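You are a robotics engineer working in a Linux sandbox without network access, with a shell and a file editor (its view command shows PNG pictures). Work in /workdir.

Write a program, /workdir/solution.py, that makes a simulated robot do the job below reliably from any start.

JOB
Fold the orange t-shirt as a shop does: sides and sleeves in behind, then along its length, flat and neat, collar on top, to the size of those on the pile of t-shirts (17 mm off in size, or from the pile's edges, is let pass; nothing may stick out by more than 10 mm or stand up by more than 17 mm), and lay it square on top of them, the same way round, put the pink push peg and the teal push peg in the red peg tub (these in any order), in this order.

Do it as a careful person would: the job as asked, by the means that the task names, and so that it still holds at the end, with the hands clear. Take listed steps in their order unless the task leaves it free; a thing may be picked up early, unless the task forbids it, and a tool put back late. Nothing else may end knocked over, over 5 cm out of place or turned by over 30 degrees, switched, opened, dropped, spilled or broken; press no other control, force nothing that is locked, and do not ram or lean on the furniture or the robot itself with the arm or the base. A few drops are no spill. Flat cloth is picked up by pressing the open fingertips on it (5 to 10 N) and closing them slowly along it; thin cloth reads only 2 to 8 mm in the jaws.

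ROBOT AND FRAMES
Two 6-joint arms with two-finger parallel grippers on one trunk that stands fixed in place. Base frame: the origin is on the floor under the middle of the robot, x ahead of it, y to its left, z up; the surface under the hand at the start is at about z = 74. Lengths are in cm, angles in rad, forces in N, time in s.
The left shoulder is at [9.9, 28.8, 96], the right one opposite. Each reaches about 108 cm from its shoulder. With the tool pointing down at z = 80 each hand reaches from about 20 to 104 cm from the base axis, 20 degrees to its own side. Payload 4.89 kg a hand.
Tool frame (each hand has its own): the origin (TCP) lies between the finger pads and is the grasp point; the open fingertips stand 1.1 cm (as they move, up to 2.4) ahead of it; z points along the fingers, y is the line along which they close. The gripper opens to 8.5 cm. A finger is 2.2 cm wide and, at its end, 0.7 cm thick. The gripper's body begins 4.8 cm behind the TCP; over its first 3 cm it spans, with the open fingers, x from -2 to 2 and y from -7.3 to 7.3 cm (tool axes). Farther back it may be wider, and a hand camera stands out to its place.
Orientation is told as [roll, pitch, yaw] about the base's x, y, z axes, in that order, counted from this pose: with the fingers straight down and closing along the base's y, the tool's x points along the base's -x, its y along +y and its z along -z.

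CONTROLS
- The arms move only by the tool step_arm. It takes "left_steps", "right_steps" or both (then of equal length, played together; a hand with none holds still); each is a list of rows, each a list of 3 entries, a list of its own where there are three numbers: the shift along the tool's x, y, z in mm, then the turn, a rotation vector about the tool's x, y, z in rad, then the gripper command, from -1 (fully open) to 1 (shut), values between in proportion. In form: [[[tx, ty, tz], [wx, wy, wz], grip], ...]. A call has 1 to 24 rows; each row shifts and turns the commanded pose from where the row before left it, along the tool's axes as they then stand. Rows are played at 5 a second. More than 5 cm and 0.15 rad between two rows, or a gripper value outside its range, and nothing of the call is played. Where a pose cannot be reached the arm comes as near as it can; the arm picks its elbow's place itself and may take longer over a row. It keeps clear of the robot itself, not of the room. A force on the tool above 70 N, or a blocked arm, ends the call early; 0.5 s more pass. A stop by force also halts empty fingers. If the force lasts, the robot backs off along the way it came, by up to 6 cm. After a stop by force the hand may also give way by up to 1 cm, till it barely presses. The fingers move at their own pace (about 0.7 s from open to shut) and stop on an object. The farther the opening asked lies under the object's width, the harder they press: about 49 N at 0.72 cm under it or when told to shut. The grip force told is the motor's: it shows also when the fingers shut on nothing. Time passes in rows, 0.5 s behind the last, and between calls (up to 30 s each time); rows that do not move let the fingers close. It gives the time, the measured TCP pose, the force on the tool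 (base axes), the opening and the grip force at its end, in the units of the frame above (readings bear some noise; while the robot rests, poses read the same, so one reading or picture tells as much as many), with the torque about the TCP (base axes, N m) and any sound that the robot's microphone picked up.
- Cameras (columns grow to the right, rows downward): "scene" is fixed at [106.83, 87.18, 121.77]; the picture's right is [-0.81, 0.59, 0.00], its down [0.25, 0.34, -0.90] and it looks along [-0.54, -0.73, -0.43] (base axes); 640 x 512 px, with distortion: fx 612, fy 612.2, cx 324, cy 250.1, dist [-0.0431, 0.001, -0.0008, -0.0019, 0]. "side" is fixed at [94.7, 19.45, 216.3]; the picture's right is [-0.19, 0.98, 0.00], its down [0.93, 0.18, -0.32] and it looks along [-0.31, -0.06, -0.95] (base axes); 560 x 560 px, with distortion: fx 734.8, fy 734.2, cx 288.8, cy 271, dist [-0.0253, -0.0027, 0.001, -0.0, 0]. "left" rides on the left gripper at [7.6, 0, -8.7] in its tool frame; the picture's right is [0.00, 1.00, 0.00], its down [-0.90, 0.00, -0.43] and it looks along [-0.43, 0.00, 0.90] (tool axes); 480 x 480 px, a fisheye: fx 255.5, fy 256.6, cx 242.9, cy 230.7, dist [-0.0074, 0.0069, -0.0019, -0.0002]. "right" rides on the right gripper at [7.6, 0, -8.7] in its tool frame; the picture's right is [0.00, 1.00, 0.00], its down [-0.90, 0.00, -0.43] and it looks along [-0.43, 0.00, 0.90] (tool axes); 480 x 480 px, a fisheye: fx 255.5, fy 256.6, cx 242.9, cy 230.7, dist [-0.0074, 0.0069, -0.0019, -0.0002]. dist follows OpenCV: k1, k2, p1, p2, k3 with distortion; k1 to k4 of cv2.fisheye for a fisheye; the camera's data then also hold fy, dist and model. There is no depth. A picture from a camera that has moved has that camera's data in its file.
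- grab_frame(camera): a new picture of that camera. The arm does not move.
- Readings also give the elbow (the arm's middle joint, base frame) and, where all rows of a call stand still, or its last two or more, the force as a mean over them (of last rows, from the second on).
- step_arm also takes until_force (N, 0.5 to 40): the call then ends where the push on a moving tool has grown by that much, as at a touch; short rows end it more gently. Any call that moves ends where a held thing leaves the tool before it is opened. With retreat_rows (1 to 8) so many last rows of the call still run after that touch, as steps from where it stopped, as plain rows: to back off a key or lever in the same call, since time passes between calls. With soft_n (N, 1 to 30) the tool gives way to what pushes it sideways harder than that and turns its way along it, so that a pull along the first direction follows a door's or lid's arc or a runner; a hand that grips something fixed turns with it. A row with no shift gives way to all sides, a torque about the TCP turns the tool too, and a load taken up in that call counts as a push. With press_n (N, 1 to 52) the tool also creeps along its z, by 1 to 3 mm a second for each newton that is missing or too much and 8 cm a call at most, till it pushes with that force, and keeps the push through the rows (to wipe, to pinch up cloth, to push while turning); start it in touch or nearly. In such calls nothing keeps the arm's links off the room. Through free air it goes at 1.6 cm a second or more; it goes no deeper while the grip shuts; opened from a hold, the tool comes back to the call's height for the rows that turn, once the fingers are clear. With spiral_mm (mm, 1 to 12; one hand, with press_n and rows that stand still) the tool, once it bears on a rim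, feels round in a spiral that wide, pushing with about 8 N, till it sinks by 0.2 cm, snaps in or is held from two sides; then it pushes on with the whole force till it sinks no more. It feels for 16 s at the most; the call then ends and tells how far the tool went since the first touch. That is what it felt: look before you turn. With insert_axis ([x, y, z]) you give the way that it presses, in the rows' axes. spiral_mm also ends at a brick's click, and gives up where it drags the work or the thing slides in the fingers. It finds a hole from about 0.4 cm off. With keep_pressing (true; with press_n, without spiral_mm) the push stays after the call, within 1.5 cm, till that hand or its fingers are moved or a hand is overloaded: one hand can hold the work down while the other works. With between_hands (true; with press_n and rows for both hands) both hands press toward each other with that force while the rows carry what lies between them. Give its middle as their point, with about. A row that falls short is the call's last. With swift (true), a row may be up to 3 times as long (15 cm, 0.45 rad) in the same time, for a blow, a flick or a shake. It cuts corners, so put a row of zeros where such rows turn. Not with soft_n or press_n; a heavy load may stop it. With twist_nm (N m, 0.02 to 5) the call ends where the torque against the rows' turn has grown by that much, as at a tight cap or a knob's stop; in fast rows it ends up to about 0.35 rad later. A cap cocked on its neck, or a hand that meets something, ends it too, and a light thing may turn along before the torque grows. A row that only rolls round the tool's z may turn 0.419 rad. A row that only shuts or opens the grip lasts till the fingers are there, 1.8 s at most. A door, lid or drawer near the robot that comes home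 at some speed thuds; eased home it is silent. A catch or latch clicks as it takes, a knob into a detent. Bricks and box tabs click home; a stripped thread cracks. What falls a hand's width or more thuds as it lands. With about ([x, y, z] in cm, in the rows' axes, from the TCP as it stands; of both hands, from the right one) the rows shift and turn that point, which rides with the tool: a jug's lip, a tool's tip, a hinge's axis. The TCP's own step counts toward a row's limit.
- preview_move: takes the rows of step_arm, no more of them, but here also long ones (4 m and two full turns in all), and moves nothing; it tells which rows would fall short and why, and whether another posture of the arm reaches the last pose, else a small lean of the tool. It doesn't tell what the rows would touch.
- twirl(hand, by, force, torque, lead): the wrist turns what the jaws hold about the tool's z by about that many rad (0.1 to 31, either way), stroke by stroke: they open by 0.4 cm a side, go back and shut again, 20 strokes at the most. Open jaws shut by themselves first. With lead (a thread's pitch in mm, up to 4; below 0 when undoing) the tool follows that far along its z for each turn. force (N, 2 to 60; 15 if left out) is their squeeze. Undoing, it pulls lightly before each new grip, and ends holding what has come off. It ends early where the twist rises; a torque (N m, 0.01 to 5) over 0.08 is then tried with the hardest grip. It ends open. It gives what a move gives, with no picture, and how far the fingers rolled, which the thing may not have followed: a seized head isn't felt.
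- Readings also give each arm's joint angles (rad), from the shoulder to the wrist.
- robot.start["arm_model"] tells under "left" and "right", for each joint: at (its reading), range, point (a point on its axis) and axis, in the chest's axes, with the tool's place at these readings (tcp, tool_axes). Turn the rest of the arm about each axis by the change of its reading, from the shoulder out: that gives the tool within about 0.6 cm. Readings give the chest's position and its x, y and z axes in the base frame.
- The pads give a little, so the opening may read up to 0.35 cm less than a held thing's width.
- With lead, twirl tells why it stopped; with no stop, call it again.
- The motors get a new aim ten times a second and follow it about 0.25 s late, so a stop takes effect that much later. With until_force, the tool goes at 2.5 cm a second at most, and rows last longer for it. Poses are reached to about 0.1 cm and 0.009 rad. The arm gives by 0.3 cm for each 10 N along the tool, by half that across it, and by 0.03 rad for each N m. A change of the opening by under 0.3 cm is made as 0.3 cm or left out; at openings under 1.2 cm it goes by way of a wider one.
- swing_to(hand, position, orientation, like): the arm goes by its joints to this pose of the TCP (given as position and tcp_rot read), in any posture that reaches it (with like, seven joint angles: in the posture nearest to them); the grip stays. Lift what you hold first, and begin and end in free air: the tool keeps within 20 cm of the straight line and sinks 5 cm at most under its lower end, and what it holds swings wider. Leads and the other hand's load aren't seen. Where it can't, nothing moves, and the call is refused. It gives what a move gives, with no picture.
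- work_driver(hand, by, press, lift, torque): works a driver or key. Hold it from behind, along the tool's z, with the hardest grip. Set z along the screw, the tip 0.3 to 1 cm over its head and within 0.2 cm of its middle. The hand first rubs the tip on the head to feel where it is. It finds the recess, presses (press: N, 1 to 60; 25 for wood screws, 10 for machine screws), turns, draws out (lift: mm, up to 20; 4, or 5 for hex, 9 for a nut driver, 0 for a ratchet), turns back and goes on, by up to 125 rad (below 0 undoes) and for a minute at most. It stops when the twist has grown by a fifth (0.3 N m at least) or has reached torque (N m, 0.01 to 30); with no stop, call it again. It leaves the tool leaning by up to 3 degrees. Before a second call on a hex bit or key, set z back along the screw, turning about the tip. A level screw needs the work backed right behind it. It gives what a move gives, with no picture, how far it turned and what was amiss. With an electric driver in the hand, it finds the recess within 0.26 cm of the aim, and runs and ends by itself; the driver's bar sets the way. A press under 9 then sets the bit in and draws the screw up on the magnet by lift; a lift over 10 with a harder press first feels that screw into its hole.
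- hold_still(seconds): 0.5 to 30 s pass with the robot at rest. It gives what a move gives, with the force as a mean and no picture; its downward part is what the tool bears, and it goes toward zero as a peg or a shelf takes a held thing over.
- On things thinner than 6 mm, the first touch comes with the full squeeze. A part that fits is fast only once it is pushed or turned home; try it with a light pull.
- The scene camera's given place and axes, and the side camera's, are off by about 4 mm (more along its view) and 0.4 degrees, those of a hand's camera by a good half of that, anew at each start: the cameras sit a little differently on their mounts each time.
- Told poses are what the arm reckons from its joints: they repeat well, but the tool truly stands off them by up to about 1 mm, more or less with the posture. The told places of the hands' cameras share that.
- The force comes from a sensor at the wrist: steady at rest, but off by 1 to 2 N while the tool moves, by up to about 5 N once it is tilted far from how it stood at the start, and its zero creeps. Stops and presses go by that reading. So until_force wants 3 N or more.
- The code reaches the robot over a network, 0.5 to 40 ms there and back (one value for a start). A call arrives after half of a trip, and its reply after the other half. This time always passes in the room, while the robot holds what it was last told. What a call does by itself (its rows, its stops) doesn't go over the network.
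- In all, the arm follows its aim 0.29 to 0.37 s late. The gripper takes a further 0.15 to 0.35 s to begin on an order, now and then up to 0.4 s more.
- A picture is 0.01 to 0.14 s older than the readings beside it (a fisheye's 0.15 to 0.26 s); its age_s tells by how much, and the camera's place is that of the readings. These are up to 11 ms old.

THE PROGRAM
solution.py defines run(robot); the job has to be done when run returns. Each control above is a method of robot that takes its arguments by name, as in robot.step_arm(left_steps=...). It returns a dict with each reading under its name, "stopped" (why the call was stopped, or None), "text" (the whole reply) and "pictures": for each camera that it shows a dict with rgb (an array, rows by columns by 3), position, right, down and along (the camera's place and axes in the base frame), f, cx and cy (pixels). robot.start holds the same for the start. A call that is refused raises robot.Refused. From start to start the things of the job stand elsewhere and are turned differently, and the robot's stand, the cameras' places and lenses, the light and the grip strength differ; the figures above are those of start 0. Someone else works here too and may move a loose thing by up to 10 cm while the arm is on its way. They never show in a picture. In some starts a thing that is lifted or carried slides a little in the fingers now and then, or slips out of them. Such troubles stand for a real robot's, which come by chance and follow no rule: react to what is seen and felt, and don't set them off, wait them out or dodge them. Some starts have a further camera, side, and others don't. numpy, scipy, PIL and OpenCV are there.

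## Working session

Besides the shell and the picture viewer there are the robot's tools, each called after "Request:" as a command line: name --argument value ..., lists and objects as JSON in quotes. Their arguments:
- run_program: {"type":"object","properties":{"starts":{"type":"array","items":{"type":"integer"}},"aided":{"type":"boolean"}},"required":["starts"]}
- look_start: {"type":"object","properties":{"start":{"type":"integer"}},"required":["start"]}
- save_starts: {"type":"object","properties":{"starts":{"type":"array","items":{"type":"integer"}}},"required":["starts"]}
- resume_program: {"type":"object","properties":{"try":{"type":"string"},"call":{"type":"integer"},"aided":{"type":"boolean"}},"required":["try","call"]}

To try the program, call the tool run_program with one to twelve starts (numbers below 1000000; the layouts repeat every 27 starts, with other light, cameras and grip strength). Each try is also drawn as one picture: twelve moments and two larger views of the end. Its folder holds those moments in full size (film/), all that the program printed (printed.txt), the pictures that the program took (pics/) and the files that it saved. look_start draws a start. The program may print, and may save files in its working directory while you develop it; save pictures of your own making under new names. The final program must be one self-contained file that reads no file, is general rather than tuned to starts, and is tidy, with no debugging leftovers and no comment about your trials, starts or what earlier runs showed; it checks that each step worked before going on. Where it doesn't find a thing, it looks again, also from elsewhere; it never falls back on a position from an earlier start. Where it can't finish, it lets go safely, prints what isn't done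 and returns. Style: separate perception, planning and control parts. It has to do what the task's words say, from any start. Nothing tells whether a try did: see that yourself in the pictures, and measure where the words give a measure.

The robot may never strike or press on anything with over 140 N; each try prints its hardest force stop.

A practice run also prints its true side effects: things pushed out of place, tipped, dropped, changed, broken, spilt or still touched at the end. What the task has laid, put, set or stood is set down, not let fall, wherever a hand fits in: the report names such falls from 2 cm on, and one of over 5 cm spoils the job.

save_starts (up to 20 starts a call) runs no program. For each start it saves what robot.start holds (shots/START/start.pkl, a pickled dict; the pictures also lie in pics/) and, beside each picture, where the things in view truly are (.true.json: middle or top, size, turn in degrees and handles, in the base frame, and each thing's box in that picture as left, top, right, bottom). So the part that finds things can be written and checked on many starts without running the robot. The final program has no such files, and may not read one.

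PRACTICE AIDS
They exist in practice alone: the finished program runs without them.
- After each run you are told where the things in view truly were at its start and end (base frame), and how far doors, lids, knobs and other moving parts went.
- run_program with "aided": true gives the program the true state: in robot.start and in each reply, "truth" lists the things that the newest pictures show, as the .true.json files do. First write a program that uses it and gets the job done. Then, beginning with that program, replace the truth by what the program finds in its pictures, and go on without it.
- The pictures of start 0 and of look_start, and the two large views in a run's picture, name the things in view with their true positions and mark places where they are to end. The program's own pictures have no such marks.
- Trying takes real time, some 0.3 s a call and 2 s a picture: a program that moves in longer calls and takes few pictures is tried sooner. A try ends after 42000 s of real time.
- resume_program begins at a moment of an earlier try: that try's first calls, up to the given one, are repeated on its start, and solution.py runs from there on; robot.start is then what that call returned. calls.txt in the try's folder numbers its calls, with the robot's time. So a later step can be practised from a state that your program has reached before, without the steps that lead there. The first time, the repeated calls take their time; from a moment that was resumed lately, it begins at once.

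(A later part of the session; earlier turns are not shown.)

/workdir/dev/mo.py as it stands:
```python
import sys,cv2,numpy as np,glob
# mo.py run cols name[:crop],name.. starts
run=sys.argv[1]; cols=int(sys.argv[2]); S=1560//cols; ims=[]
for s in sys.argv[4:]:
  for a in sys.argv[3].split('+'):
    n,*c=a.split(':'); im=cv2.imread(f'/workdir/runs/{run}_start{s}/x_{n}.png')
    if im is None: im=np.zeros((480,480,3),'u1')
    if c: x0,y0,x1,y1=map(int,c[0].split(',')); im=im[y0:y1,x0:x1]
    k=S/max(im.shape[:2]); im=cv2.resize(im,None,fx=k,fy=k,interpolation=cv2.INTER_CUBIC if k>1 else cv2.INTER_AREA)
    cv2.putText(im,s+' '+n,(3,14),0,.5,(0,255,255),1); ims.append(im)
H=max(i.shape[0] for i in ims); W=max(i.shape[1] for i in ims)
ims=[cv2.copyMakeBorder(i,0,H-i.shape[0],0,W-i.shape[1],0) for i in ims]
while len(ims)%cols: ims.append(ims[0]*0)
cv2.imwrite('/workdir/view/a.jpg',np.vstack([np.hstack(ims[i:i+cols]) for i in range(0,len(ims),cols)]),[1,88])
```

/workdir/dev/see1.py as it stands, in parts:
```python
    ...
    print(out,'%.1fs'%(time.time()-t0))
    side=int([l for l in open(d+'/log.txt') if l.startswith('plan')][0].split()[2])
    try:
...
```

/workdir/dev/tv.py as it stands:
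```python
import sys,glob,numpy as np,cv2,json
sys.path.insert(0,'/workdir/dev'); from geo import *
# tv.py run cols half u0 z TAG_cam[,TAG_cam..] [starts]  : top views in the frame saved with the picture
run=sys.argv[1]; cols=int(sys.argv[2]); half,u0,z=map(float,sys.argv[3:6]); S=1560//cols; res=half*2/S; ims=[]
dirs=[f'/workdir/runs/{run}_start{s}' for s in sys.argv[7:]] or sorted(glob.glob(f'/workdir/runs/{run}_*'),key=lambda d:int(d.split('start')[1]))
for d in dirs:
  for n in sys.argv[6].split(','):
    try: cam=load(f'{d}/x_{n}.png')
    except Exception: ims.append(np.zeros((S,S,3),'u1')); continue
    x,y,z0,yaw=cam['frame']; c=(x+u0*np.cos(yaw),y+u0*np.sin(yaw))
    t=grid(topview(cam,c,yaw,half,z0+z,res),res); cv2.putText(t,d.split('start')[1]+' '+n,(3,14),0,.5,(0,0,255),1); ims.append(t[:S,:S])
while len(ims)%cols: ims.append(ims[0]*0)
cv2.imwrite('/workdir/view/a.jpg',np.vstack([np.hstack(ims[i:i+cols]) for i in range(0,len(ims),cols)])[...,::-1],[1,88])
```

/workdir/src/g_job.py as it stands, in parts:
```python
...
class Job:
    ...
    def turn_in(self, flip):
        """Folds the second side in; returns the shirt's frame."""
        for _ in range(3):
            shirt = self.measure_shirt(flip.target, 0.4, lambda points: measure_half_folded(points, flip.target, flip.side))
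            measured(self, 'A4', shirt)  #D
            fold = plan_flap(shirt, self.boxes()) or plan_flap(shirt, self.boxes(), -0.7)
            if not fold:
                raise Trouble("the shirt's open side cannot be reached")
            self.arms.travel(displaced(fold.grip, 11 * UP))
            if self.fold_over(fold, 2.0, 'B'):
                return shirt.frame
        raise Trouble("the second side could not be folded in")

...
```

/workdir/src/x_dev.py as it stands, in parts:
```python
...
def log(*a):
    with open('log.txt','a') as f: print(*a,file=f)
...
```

View /workdir/view/a.jpg

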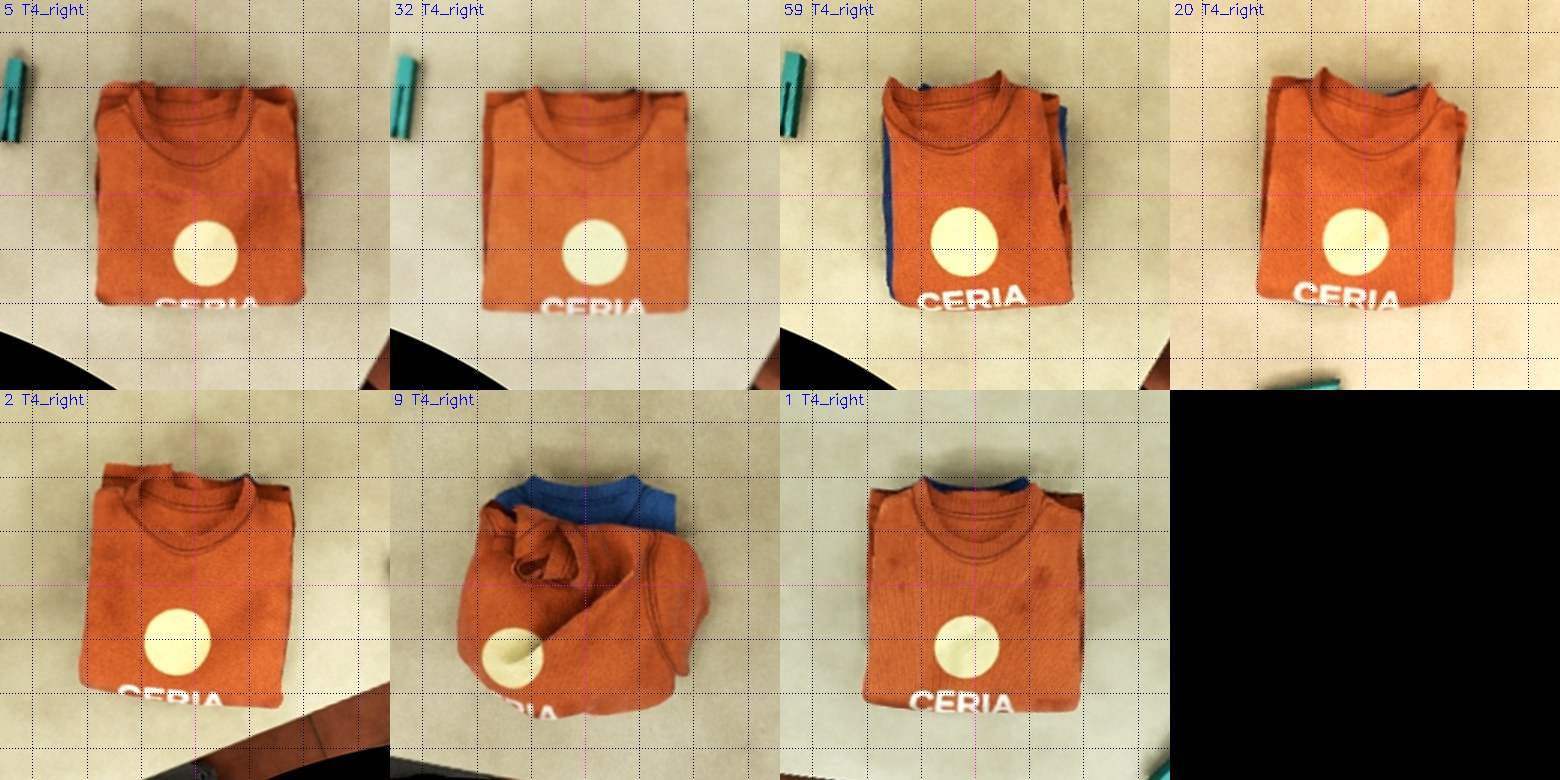

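```bash
cd /workdir; cat > dev/lg.py <<'E'
import sys,glob,re
# lg.py run tags(comma; also M=measured,X=trouble/short,V=variant) [starts]
run=sys.argv[1]; tags=sys.argv[2].split(',')
dirs=[f'/workdir/runs/{run}_start{s}' for s in sys.argv[3:]] or sorted(glob.glob(f'/workdir/runs/{run}_*'),key=lambda d:int(d.split('start')[1]))
def c(s): return re.sub(r'\s+',' ',s.replace('], [','|').replace(', ',' ').replace('[[','').replace(']]','').replace("'",'').replace('np.float64',''))
for d in dirs:
    print('==',d.split('start')[1],end=' ')
    L=open(d+'/log.txt').read().splitlines()
    print(c(L[0]) if 'V' in tags else '',*[c(l)[:40] for l in L if l.startswith('plan') and 'V' in tags])
    for l in L:
        if l.startswith('# ') and l.split()[1] in tags: print('  ',re.sub(r' T\d+ ',' ',c(l[2:]),1))
        if l.startswith('measured') and ('M' in tags or 'M'+l.split()[1] in tags): print('  ',c(l[9:]))
        if 'X' in tags and l.startswith(('TROUBLE','SHORT','measure ','search','moved','noticed')): print('  ',c(l)[:210])
E
python3 dev/lg.py 016 V,X,T4
```

```text
== 0 {B: {jaws: 2.0 roll: 0.7} C: {jaws: 2.0 pitch: 0.8} T: {low: 2.2}} plan right -1 [85.92 2.75 74. ] edge 45.
   SHORT 0.6 3 [clock: 63.3 "left joints allow a turn about the tools z of: [2.618 -3.316]" "right joints allow a turn about the tools z of: [2.443 -3.491]" stopped in row 3 (left hand): the held thing left the to
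   measure an edge of the shirt is not where it should be
   measure an edge of the shirt is not where it should be
   TROUBLE an edge of the shirt is not where it should be
== 1 {B: {inset: -0.5 jaws: 2.0} C: {inset: -0.5 jaws: 2.0 hem: 43} T: {pitch: 0.9 bite: 1}} plan left 1 [95.95 -1.42 74. ] edge 55.9
   T4 own 8.7 4.8 1.5|8.4 -5.7 1.0|-1.0 3.5 1.2|-0.6 -4.9 1.2 cor 9.0 -10.0 1.2|9.4 9.3 0.6|-10.5 10.4 0.3|-11.2 -9.4 1.5 neck [8.5 -0.2 0.7] mid [-1.9 0.1 1.1] top 3.6 0.29
== 2 {A: {a: 9.5} B: {inset: -0.7 up: 3.5} C: {side: 3.0 inset: -0.5} T: {side: 2.2}} plan left 1 [80.59 0.96 74. ] edge 40.59
   T4 own 11.4 2.2 1.8|9.1 -3.1 1.3|0.1 4.9 1.4|1.1 -5.2 1.6 cor 11.6 8.3 1.1|-8.3 10.9 1.1|-10.6 -7.3 1.6|9.6 -8.7 0.4 neck [9.1 0.5 1.2] mid [-0.7 0.7 1.2] top 3.9 0.27
== 5 {} plan right -1 [80.64 3.88 74. ] edge 40.
   T4 own 10.3 5.7 2.0|9.7 -2.0 1.3|0.1 5.7 1.5|-1.7 -3.7 1.2 cor 10.1 -9.1 0.0|10.4 9.2 0.0|-9.5 9.5 2.2|-10.4 -9.3 1.0 neck [8.6 0.9 0.7] mid [-1.2 0.1 1.2] top 3.7 0.29
== 7 {B: {track: [(3 0) (6 0) (7 4) (7 8)] wide: 3.6} C: {track: [(3 0) (6 0) (7 4) (7 8)] wide: 3.6} T: {track: [(2 0) (4.5 0) (5 4) (4 9)]}} plan left 1 [81.11 1.03 74. ] edge 41.12
   measure an edge of the shirt is not where it should be
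   measure an edge of the shirt is not where it should be
   TROUBLE an edge of the shirt is not where it should be
== 9 {A: {jaws: 2.6 a: 9.7} B: {inset: -1.0 roll: 0} C: {inset: -1.0 pitch: 0.2} T: {pitch: 0.92 drag: 2}} plan left 1 [90.57 -4.15 74. ] edge 50.5
   noticed pile [ 70.48 -33.01 74. ]
   T4 own -0.2 5.1 4.4|-0.9 -0.0 0.7|-0.7 -13.1 -5.9|-3.8 -1.5 1.1 cor 1.2 -12.1 -2.9|7.6 8.6 2.4|-6.8 13.0 -2.0|-9.3 -10.5 -3.0 neck [0.2 4.1 3.7] mid [-3.0 2.0 1.2] top 5.4 0.27
   moved pile
   noticed pile [ 73.58 -46.83 74. ]
   noticed pile [ 74.75 -46.99 74. ]
   noticed pile [ 75.07 -47.12 74. ]
   noticed pile [ 75.34 -47. 74. ]
== 13 {B: {inset: -1.6 jaws: 3.2} C: {hem: 42.4} T: {pitch: 0.73 bite: 0.4}} plan left 1 [86.18 -2.89 74. ] edge 46.1
   measure an edge of the shirt is not where it should be
   measure an edge of the shirt is not where it should be
   TROUBLE an edge of the shirt is not where it should be
== 17 {B: {along: -1 inset: 0 roll: 0.3} C: {hem: 42.4 inset: -0.7} T: {pitch: 0.92}} plan left 1 [95.62 2.54 74. ] edge 55.62
   TROUBLE the cloth could not be pinched
== 20 {B: {high: 0.5 track: [(1 3) (1 8)]} C: {end: 4.5 track: [(1 3) (1 7)]} T: {bite: -0.5}} plan left 1 [85.87 4.01 74. ] edge 45.87
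   T4 own 10.7 2.4 2.3|8.6 -7.3 0.9|0.1 0.3 0.6|0.9 -6.4 2.3 cor 11.2 8.9 0.9|-8.7 10.4 1.1|-9.7 -7.5 1.2|7.6 -9.4 0.1 neck [9.5 -0.8 1.2] mid [-0.7 0.7 1.5] top 4.0 0.26
== 24 {B: {inset: -0.7 jaws: 2.2 up: 0} C: {inset: -0.7 jaws: 2.2} T: {pitch: 0.9 bite: 0.5}} plan left 1 [90.83 -4.77 74. ] edge 50.8
   noticed pile [ 83.07 -27.23 74. ]
   measure an edge of the shirt is not where it should be
   measure an edge of the shirt is not where it should be
   measure an edge of the shirt is not where it should be
   measure an edge of the shirt is not where it should be
   TROUBLE an edge of the shirt is not where it should be
   noticed pile [ 91.6 -39.06 74. ]
== 32 {B: {inset: -1.0} C: {inset: -1.0} T: {bite: 0.8}} plan right -1 [81.15 3.83 74. ] edge 41.
   T4 own 9.9 4.7 1.4|8.2 -4.1 1.6|0.5 5.5 1.5|-1.0 -4.8 1.6 cor 10.1 -9.3 0.5|10.0 9.3 0.4|-10.8 9.7 1.0|-10.4 -9.8 0.9 neck [8.7 -0.2 0.9] mid [-1.4 -0.2 1.1] top 3.1 0.29
== 59 {B: {along: 1 inset: 0.3 roll: 0.0} C: {inset: -1.4 jaws: 3.2} T: {last: -0.3}} plan right -1 [80.76 5.35 74. ] edge 40.
   SHORT 53.3 24 [clock: 37.5 left hand out of reach approached as far as the arm can: row 1 (row 1: the arm would meet the other arm; short by 0.9 cm and 0.017 rad) "left joints allow a turn about the tools z of:
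   SHORT 53.8 24 [clock: 38.4 left hand out of reach approached as far as the arm can: row 1 (row 1: the arm would meet the other arm; short by 1.1 cm and 0.017 rad) "left joints allow a turn about the tools z of:
   SHORT 3.6 8 [clock: 117.5 "left hand out of reach approached as far as the arm can: row 6 (row 6: the arm would meet the robots body; short by 0.7 cm and 0.0 rad)" "left joints allow a turn about the tools z of
   T4 own 8.3 6.5 1.4|8.1 -1.2 2.1|0.7 7.0 1.3|1.1 -7.7 1.9 cor 9.3 -7.8 1.2|10.6 7.7 2.7|-10.0 7.0 0.4|-9.3 -9.0 1.7 neck [9.8 2.9 2.3] mid [-0.9 -0.3 1.6] top 3.8 0.24/workdir/dev/lg.py:11: DeprecationWarning: 'count' is passed as positional argument
  if l.startswith('# ') and l.split()[1] in tags: print('  ',re.sub(r' T\d+ ',' ',c(l[2:]),1))
```

```bash
cd /workdir; python3 dev/tv.py 016 6 28 22 0.5 A4_side,B4_side
```

```text
(no output)
```

View /workdir/view/a.jpg

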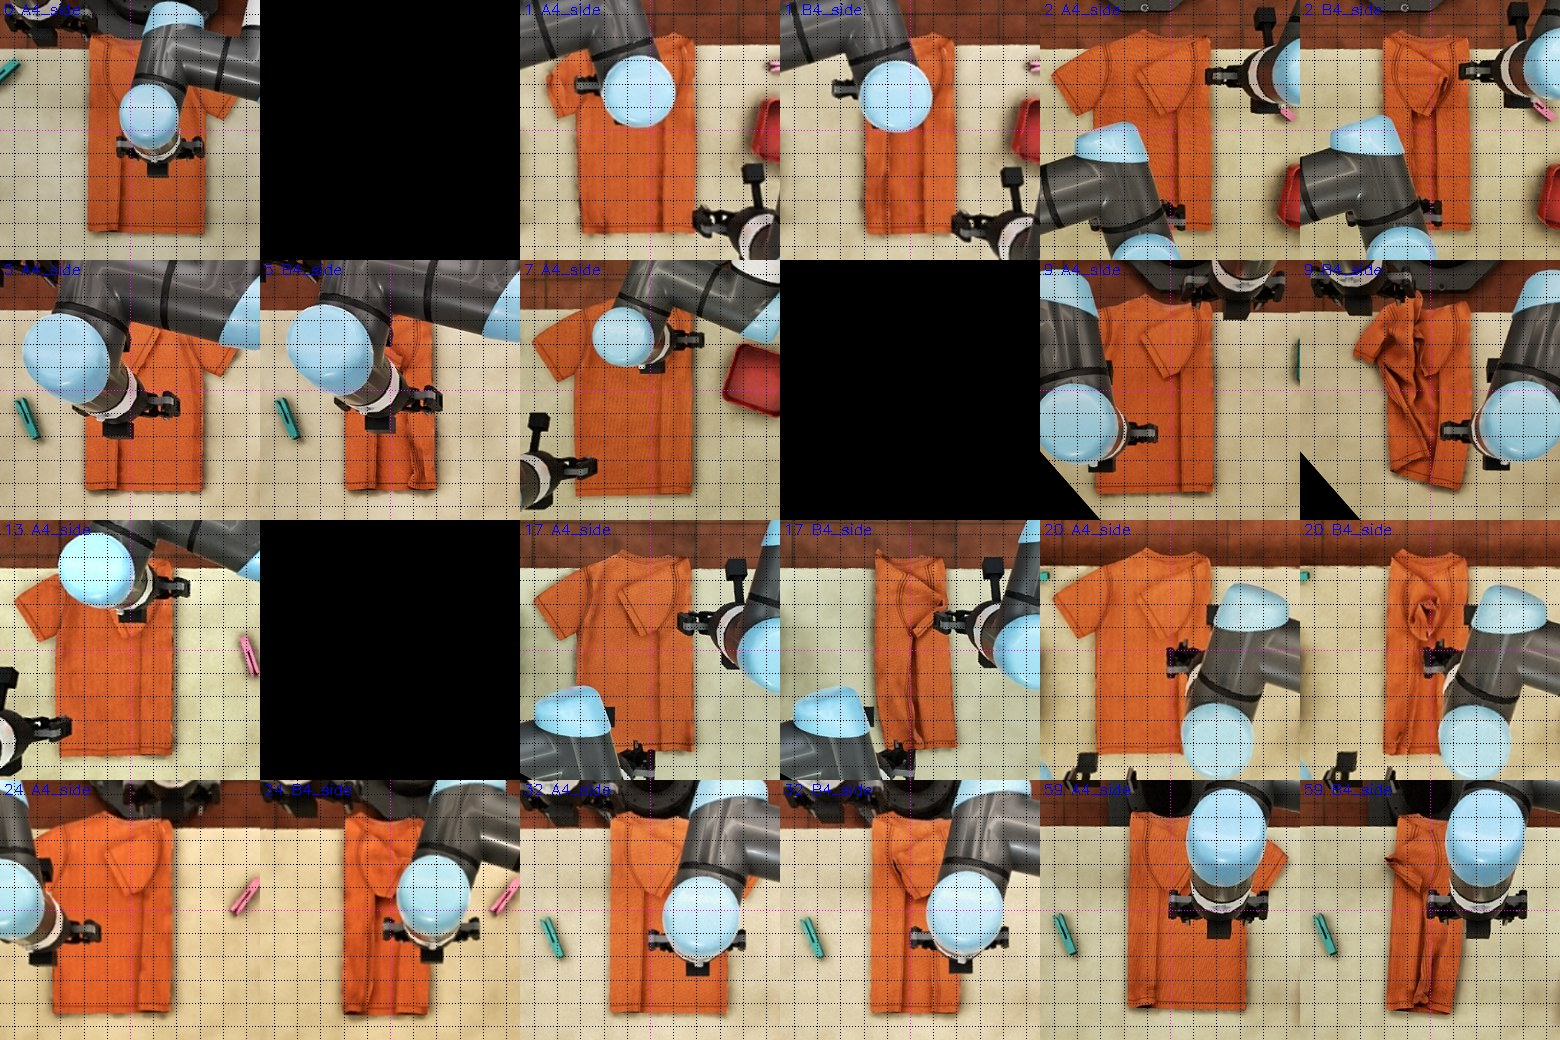

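```bash
cd /workdir; sed -i 's/c(l\[2:\]),1))/c(l[2:]),count=1))/' dev/lg.py; python3 dev/lg.py 016 MA4,A4,B1,B3,B4,MB4 | cut -c1-200
```

```text
== 0 
   A4 [ 0.6 -0.25] -1.0 hem 15.7 cuff [ 29.77 -22.81] 149 None
   A4 own -0.1 -15.9 0.2|0.5 2.5 1.8|34.8 -6.8 0.9|34.2 -24.8 0.2 cor -0.1 -15.9 0.2|33.3 -25.7 0.2|42.6 7.9 0.6|0.6 9.0 0.8 neck [42.3 -0.6 -1.8] mid [23.2 -3.4 0.4] top 2.0 0.77
   B1 own 0.5 -15.3 0.2|0.4 2.0 1.8|34.5 -7.1 0.9|34.3 -23.6 0.1 cor 0.4 8.5 0.7|0.5 -15.3 0.2|34.3 -23.6 0.1|42.4 7.6 0.8 neck [42.3 -0.9 -1.5] mid [23.0 -3.5 0.4] top 1.9 0.73
   B3 own 0.1 -7.3 0.8|0.5 2.0 1.8|34.4 -7.2 0.9|31.4 -23.9 0.4 cor 0.4 8.5 0.7|0.5 -11.2 0.2|31.4 -23.9 0.4|42.4 7.5 0.8 neck [42.2 -1.1 -1.5] mid [22.7 -3.0 0.5] top 2.9 0.68
== 1 
   A4 [ 0.16 -0.14] 0.1 hem 16.0 cuff [29.55 23.26] 34 None
   A4 own 0.3 -2.4 1.3|-0.2 15.5 0.2|34.1 24.5 0.3|34.9 5.0 0.8 cor -0.2 15.5 0.2|0.2 -9.2 1.8|42.1 -8.8 0.2|34.1 24.5 0.3 neck [42.2 -0.1 -1.5] mid [22.9 2.8 0.4] top 2.1 0.78
   B1 own -0.1 -2.1 1.4|0.7 15.4 0.1|33.4 23.0 0.1|34.2 5.5 0.8 cor 0.2 15.0 0.9|-0.2 -9.0 1.6|41.6 -8.4 0.4|34.3 23.3 0.1 neck [41.9 0.4 -1.0] mid [22.4 3.1 0.4] top 2.1 0.75
   A4 [-0.66 0.12] 0.4 hem 15.1 cuff [30.21 21.92] 14 None
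   A4 own -0.1 -2.2 1.4|-0.1 15.4 0.4|33.8 21.7 1.0|34.2 5.5 0.8 cor -0.1 15.4 0.4|-0.2 -9.0 1.6|41.6 -8.4 0.4|33.7 22.7 0.2 neck [41.7 0.4 -1.2] mid [22.4 3.0 0.4] top 2.2 0.75
   B1 own -0.3 -2.5 1.4|-0.4 15.0 0.9|33.6 21.3 0.7|34.0 5.5 0.8 cor -0.4 15.0 0.9|-0.2 -9.3 1.6|41.6 -8.2 0.4|33.9 21.8 0.3 neck [41.8 0.6 -0.9] mid [22.2 3.0 0.5] top 2.1 0.75
   B3 own -0.3 -2.5 1.4|0.0 7.0 2.5|33.7 -1.9 1.3|34.1 5.5 0.6 cor -0.4 9.6 0.8|-0.2 -9.3 1.6|41.6 -8.2 0.4|41.5 9.5 0.5 neck [41.7 0.6 -1.0] mid [22.4 0.6 0.7] top 4.2 0.55
   B4 [-1.02 0.35] 0.4 w [19.94 19.78 19.62 19.3 ] skew -0.05 None
   B4 own -0.2 -2.5 1.4|-0.4 5.7 1.9|33.6 -1.9 2.0|34.1 5.5 0.5 cor -0.4 9.9 1.0|-0.2 -9.4 1.6|41.6 -8.2 0.4|41.5 9.5 0.3 neck [41.7 0.6 -1.0] mid [22.3 0.6 0.7] top 3.2 0.55
== 2 
   A4 [ 0.65 -0.02] 1.9 hem 16.6 cuff [29.88 22.58] 31 None
   A4 own 0.6 -1.6 1.1|0.3 16.5 0.2|34.7 25.3 0.2|35.0 7.0 0.8 cor 0.3 16.5 0.2|0.7 -8.4 0.7|42.6 -7.9 -0.6|34.7 25.3 0.2 neck [42.3 0.7 -2.2] mid [23.5 3.7 0.4] top 1.9 0.77
   B1 own 0.6 -1.3 1.1|0.4 14.3 0.1|34.1 23.8 0.2|34.8 7.5 0.8 cor 0.4 14.3 0.1|0.7 -8.0 0.7|42.6 -7.3 -0.5|34.9 24.2 0.1 neck [42.1 1.2 -2.1] mid [23.3 4.1 0.4] top 1.9 0.73
   B3 own 0.6 -1.4 1.0|1.0 5.2 1.2|34.8 -2.4 1.4|34.8 7.4 0.8 cor 0.2 9.0 0.8|0.7 -8.0 1.7|42.6 -7.3 -0.5|42.6 9.9 -0.1 neck [42.2 1.2 -2.1] mid [23.4 1.2 0.7] top 4.2 0.52
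   B4 [0.57 0.16] 2.0 w [18.33 18.45 18.58 18.84] skew 0.16 None
   B4 own 0.6 -1.4 1.1|0.9 3.7 2.0|33.5 -3.0 1.5|34.8 7.3 0.8 cor 0.3 9.3 0.2|0.7 -8.1 1.7|42.5 -7.4 -0.6|42.6 10.0 -0.3 neck [42.1 1.2 -2.1] mid [23.4 1.2 0.6] top 2.3 0.51
== 5 
   A4 [ 0.71 -0.17] -0.2 hem 16.2 cuff [ 29.65 -23.05] 148 None
   A4 own 0.4 -15.9 0.2|0.8 2.1 1.5|35.5 -6.4 0.9|34.4 -24.5 0.1 cor 1.0 9.0 0.6|0.4 -16.0 1.3|34.4 -24.5 0.1|43.0 8.1 0.3 neck [42.3 -0.4 -2.3] mid [23.6 -3.3 0.4] top 1.7 0.76
   B1 own 1.4 -13.1 0.2|0.8 2.0 1.7|35.2 -6.9 0.9|34.8 -22.7 0.6 cor 0.5 -13.2 0.1|35.3 -22.6 0.1|43.0 7.6 0.3|1.0 8.9 0.4 neck [42.2 -1.0 -2.2] mid [23.4 -3.5 0.4] top 1.8 0.72
   B3 own 0.8 -6.8 1.8|0.8 2.0 1.7|35.3 -6.8 0.6|34.6 3.1 1.2 cor 1.0 8.9 0.4|0.6 -9.8 0.2|41.3 -9.5 -0.3|43.0 7.6 0.3 neck [42.2 -1.0 -2.2] mid [23.4 -0.8 0.7] top 4.3 0.51
   B4 [ 0.87 -0.78] 1.0 w [19.9 19.52 19.15 18.39] skew 0.10 None
   B4 own 0.8 -6.5 1.3|0.8 2.3 1.9|35.2 -6.0 1.0|34.4 3.1 1.6 cor 1.0 8.9 0.4|0.7 -10.6 1.0|41.4 -9.4 -0.5|42.4 8.7 0.2 neck [42.0 -0.9 -2.4] mid [23.4 -0.7 0.7] top 3.7 0.54
== 7 
   A4 [ 0.07 -0.32] 0.8 hem 16.1 cuff [29.63 23.1 ] 32 None
   A4 own 0.5 -2.3 1.4|-0.2 15.1 0.2|34.0 24.7 0.4|35.2 5.5 0.7 cor -0.2 15.8 1.0|0.3 -8.8 1.3|42.5 -8.1 0.1|33.2 25.5 0.2 neck [42.6 0.8 -1.3] mid [23.1 3.1 0.4] top 2.0 0.78
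   B1 own 0.4 -2.1 1.6|0.1 12.7 0.1|34.1 23.4 0.9|34.9 5.9 0.7 cor 0.0 13.6 0.1|0.5 -9.0 0.2|42.4 -7.6 0.1|34.1 23.4 0.9 neck [42.3 1.3 -1.3] mid [23.0 3.3 0.4] top 2.0 0.73
   B3 own 0.4 -2.2 1.6|1.1 7.1 0.7|35.1 -3.0 1.3|34.9 5.9 0.6 cor 0.1 9.1 0.9|0.2 -8.7 0.8|42.4 -7.6 0.1|42.2 8.7 0.6 neck [42.2 1.3 -1.4] mid [23.0 0.4 0.7] top 3.6 0.51
== 9 
   A4 [ 0.35 -0.2 ] 1.1 hem 16.3 cuff [29.76 22.84] 32 None
   A4 own 0.7 -2.5 1.6|0.3 15.3 0.2|34.5 24.6 0.2|35.1 5.8 0.7 cor 0.3 15.8 1.2|0.8 -9.2 0.4|42.0 -8.2 0.1|33.8 25.5 0.2 neck [41.9 0.7 -2.4] mid [23.5 3.1 0.4] top 2.1 0.76
   B1 own 0.4 -2.5 1.8|0.4 14.7 0.9|33.7 24.6 0.6|34.5 6.5 0.7 cor 0.1 14.9 0.1|0.7 -9.0 0.3|41.7 -7.5 0.4|33.7 24.6 0.6 neck [41.7 1.5 -1.9] mid [23.0 3.5 0.4] top 2.1 0.74
   B3 own 0.4 -2.5 1.8|1.1 4.3 1.3|35.2 -2.2 1.8|34.5 6.4 0.6 cor 0.2 8.3 0.5|0.2 -8.5 0.7|41.7 -7.5 0.4|42.9 7.7 0.2 neck [41.6 1.6 -2.0] mid [23.0 0.6 0.7] top 4.2 0.51
   B4 [2.59 0.34] 1.8 w [15.57 17.04 18.51 21.46] skew 1.49 None
   B4 own 2.4 0.1 1.8|8.2 1.0 1.1|31.3 16.5 0.1|34.5 3.6 3.1 cor 5.0 8.6 0.7|1.1 -6.2 1.4|42.0 -7.7 -0.1|39.1 10.6 1.3 neck [41.0 1.2 -2.9] mid [24.9 1.5 0.8] top 4.1 0.52
== 13 
   A4 [-0.24 0.27] -0.2 hem 15.2 cuff [29.62 23.12] 33 None
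   A4 own 0.2 -2.0 0.8|-0.3 13.9 0.2|33.9 24.0 0.5|35.1 5.2 0.6 cor -0.5 15.1 0.2|-0.1 -8.8 1.1|42.1 -8.1 0.2|33.1 25.0 0.4 neck [42.3 0.7 -1.0] mid [22.8 2.9 0.4] top 2.2 0.76
   B1 own 0.2 -1.8 1.2|0.3 14.4 0.1|33.8 23.8 0.4|34.9 5.5 0.6 cor 0.5 14.6 1.1|0.1 -9.1 0.4|42.0 -7.8 0.3|33.8 23.8 0.4 neck [42.2 1.0 -0.8] mid [22.6 3.0 0.5] top 2.2 0.73
   B3 own 0.2 -1.8 1.1|0.7 7.6 1.8|33.8 -3.2 1.3|34.9 5.4 0.5 cor -0.0 9.6 0.9|0.2 -9.1 0.4|42.0 -7.9 0.2|41.5 7.7 0.2 neck [41.9 1.0 -1.1] mid [22.6 0.4 0.8] top 3.6 0.53
== 17 
   A4 [ 0.14 -0.31] 1.4 hem 16.3 cuff [29.72 22.9 ] 32 None
   A4 own 0.7 -2.6 1.0|-0.2 14.4 0.2|33.7 24.3 0.2|35.2 6.2 0.7 cor -0.3 15.4 0.7|0.8 -9.5 1.4|42.2 -8.1 0.4|32.8 25.1 0.2 neck [42.1 0.9 -1.8] mid [23.2 3.0 0.4] top 2.3 0.76
   B1 own 0.5 -2.2 1.0|0.7 14.1 0.1|32.5 23.9 0.1|34.5 7.9 0.7 cor 0.9 15.2 0.1|1.0 -9.3 1.2|41.9 -6.3 0.9|34.5 23.0 0.6 neck [41.6 2.7 -1.6] mid [22.8 4.1 0.4] top 2.1 0.73
   B3 own 0.5 -2.3 1.0|1.3 1.4 1.0|32.4 -4.7 1.0|34.3 7.2 1.5 cor -0.5 6.1 0.5|0.9 -9.6 0.9|41.9 -6.3 0.9|43.6 7.6 0.4 neck [41.7 2.8 -1.3] mid [22.7 0.1 0.8] top 4.0 0.47
   B4 [ 0.44 -1.37] 2.7 w [17.16 16.78 16.41 15.65] skew -0.35 None
   B4 own 0.9 -3.2 1.0|1.6 -1.0 1.5|33.1 -7.2 2.2|34.6 6.7 1.4 cor -0.1 4.9 0.7|1.6 -10.4 0.6|42.1 -6.8 0.6|43.9 7.0 0.1 neck [41.7 2.3 -1.6] mid [23.0 -0.6 0.7] top 3.6 0.45
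== 20 
   A4 [ 0.11 -0.13] 1.0 hem 16.0 cuff [29.78 22.79] 33 None
   A4 own 0.3 -2.5 1.4|-0.0 15.2 0.2|34.3 24.5 0.3|34.6 6.6 0.8 cor -0.0 15.5 1.3|0.4 -9.3 1.8|42.3 -8.3 0.3|34.3 24.5 0.3 neck [42.2 0.0 -1.8] mid [23.2 3.0 0.4] top 1.9 0.77
   B1 own 0.2 -2.2 1.5|0.8 12.8 0.1|33.5 23.1 0.1|34.2 7.2 0.7 cor -0.0 13.0 0.1|0.3 -8.9 0.3|42.1 -7.5 0.4|34.5 22.9 0.1 neck [42.0 0.7 -1.6] mid [22.9 3.4 0.4] top 1.9 0.73
   B3 own 0.2 -2.2 1.5|1.5 8.2 2.6|33.7 1.8 6.6|34.3 7.2 0.6 cor 0.3 9.9 0.7|0.3 -9.0 0.3|42.1 -7.5 0.4|42.9 7.6 -0.3 neck [41.9 0.7 -1.7] mid [22.9 0.8 1.2] top 8.4 0.52
   B4 [-0.06 0.49] -0.0 w [19.17 18.72 18.27 17.36] skew 0.02 None
   B4 own 0.2 -2.2 1.5|1.5 6.5 1.1|33.2 0.3 3.1|34.3 7.2 0.6 cor 0.3 10.0 0.7|0.3 -8.9 0.3|42.1 -7.5 0.4|42.6 8.0 0.6 neck [42.0 0.7 -1.6] mid [22.9 0.5 0.7] top 4.9 0.51
== 24 
   A4 [0.24 0.04] -0.4 hem 16.2 cuff [29.44 23.48] 35 None
   A4 own 0.6 -2.4 1.4|-0.1 15.8 0.2|34.3 24.4 0.2|35.2 4.4 0.8 cor -0.1 15.8 0.2|0.1 -8.9 1.3|41.3 -9.0 0.1|33.5 25.3 0.2 neck [42.1 -0.0 -1.9] mid [23.1 2.7 0.4] top 2.3 0.79
   B1 own 0.1 -1.9 1.5|0.4 15.7 0.7|32.7 24.3 1.4|34.4 5.0 0.7 cor 0.4 15.7 0.7|-0.4 -8.4 1.2|40.8 -8.4 0.3|34.6 22.6 1.2 neck [41.7 0.7 -1.3] mid [22.5 3.2 0.5] top 2.2 0.74
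   B3 own 0.1 -1.9 1.5|0.6 5.6 0.5|32.6 -4.6 1.8|34.5 5.0 0.6 cor -0.2 9.2 1.4|-0.3 -8.5 1.2|40.8 -8.4 0.3|42.2 8.4 0.4 neck [41.7 0.7 -1.4] mid [22.5 0.1 0.7] top 4.5 0.52
   B4 [-0.89 0.5 ] -0.6 w [18.9 18.82 18.74 18.58] skew -0.02 None
   B4 own 0.1 -1.9 1.5|0.5 5.5 0.7|32.8 -5.0 1.4|34.5 5.0 0.6 cor -0.1 9.3 1.3|-0.3 -8.5 1.2|40.8 -8.4 0.3|42.2 8.5 0.2 neck [41.6 0.7 -1.4] mid [22.4 0.2 0.7] top 3.0 0.53
== 32 
   A4 [ 0.28 -0.19] -0.9 hem 16.0 cuff [ 29.9 -22.54] 148 None
   A4 own 0.1 -15.9 0.2|0.4 2.4 1.8|35.0 -6.8 0.8|34.4 -25.0 0.2 cor 0.1 -16.0 1.3|34.4 -25.0 0.2|42.6 7.9 0.9|0.3 8.6 1.2 neck [42.5 -0.6 -1.5] mid [23.3 -3.4 0.4] top 1.9 0.77
   B1 own 0.5 -14.1 0.7|0.4 2.1 1.8|34.7 -7.1 0.8|33.9 -23.8 1.1 cor 0.3 -14.7 0.1|33.9 -23.8 1.1|42.6 7.5 1.0|0.6 8.7 0.4 neck [42.5 -1.1 -1.4] mid [23.2 -3.6 0.4] top 1.9 0.73
   B3 own 0.6 -5.2 1.8|0.4 2.3 1.8|34.7 -6.9 0.9|34.6 2.8 1.6 cor 0.2 8.5 1.0|0.2 -9.8 0.9|41.9 -9.5 0.1|42.6 7.5 0.9 neck [42.3 -1.0 -1.5] mid [23.1 -0.8 0.7] top 4.4 0.53
   B4 [ 0.24 -0.8 ] 0.1 w [19.6 19.24 18.88 18.16] skew 0.07 None
   B4 own 0.5 -5.2 1.4|0.4 2.3 1.8|34.8 -7.0 0.8|33.4 3.9 1.7 cor 0.2 8.5 1.0|0.2 -10.1 0.6|41.9 -9.6 -0.1|42.6 7.5 0.9 neck [42.3 -1.0 -1.5] mid [23.0 -0.9 0.6] top 2.7 0.54
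== 59 
   A4 [-0. 0.4] -1.1 hem 16.9 cuff [ 29.54 -23.28] 145 None
   A4 own -0.1 -16.0 0.2|1.0 3.2 0.7|34.2 -6.5 0.8|33.9 -24.7 0.1 cor -0.1 -16.0 0.2|33.9 -24.7 0.1|42.6 8.1 0.6|0.6 9.1 1.5 neck [42.4 -0.5 -1.7] mid [23.0 -3.2 0.4] top 2.1 0.77
   B1 own 1.0 -16.1 0.1|0.5 2.7 0.7|33.1 -7.7 0.9|32.8 -24.6 0.1 cor 1.0 -16.1 0.1|32.2 -25.2 0.1|41.9 6.7 0.8|-0.0 8.7 1.4 neck [41.7 -1.9 -1.2] mid [22.3 -4.1 0.4] top 2.1 0.75
   B3 own 1.1 -3.0 0.8|0.2 3.6 0.7|32.7 -6.6 1.9|32.1 4.2 0.8 cor -0.9 -4.1 1.3|43.0 -7.2 0.4|41.8 6.4 0.8|0.0 9.5 1.3 neck [41.6 -2.2 -1.1] mid [22.1 0.6 0.8] top 3.0 0.44
   B4 [-1.01 2.06] -3.1 w [15.93 15.86 15.79 15.65] skew -0.24 None
   B4 own 1.0 1.4 2.8|0.2 3.6 0.7|32.8 -6.7 1.8|32.0 8.6 3.2 cor -1.0 -4.1 1.3|43.0 -7.3 0.3|41.8 6.4 0.8|0.0 9.5 1.3 neck [41.6 -2.2 -1.1] mid [22.1 0.8 0.8] top 3.9 0.45
```

```bash
cd /workdir; python3 dev/mo.py 016 6 B1_left:140,120,340,320+B1_right:140,120,340,320+B2_left:140,120,340,320+B2_right:140,120,340,320+B3_left:100,90,380,370+B3_right:100,90,380,370 5 32 0 13 7
```

```text
(no output)
```

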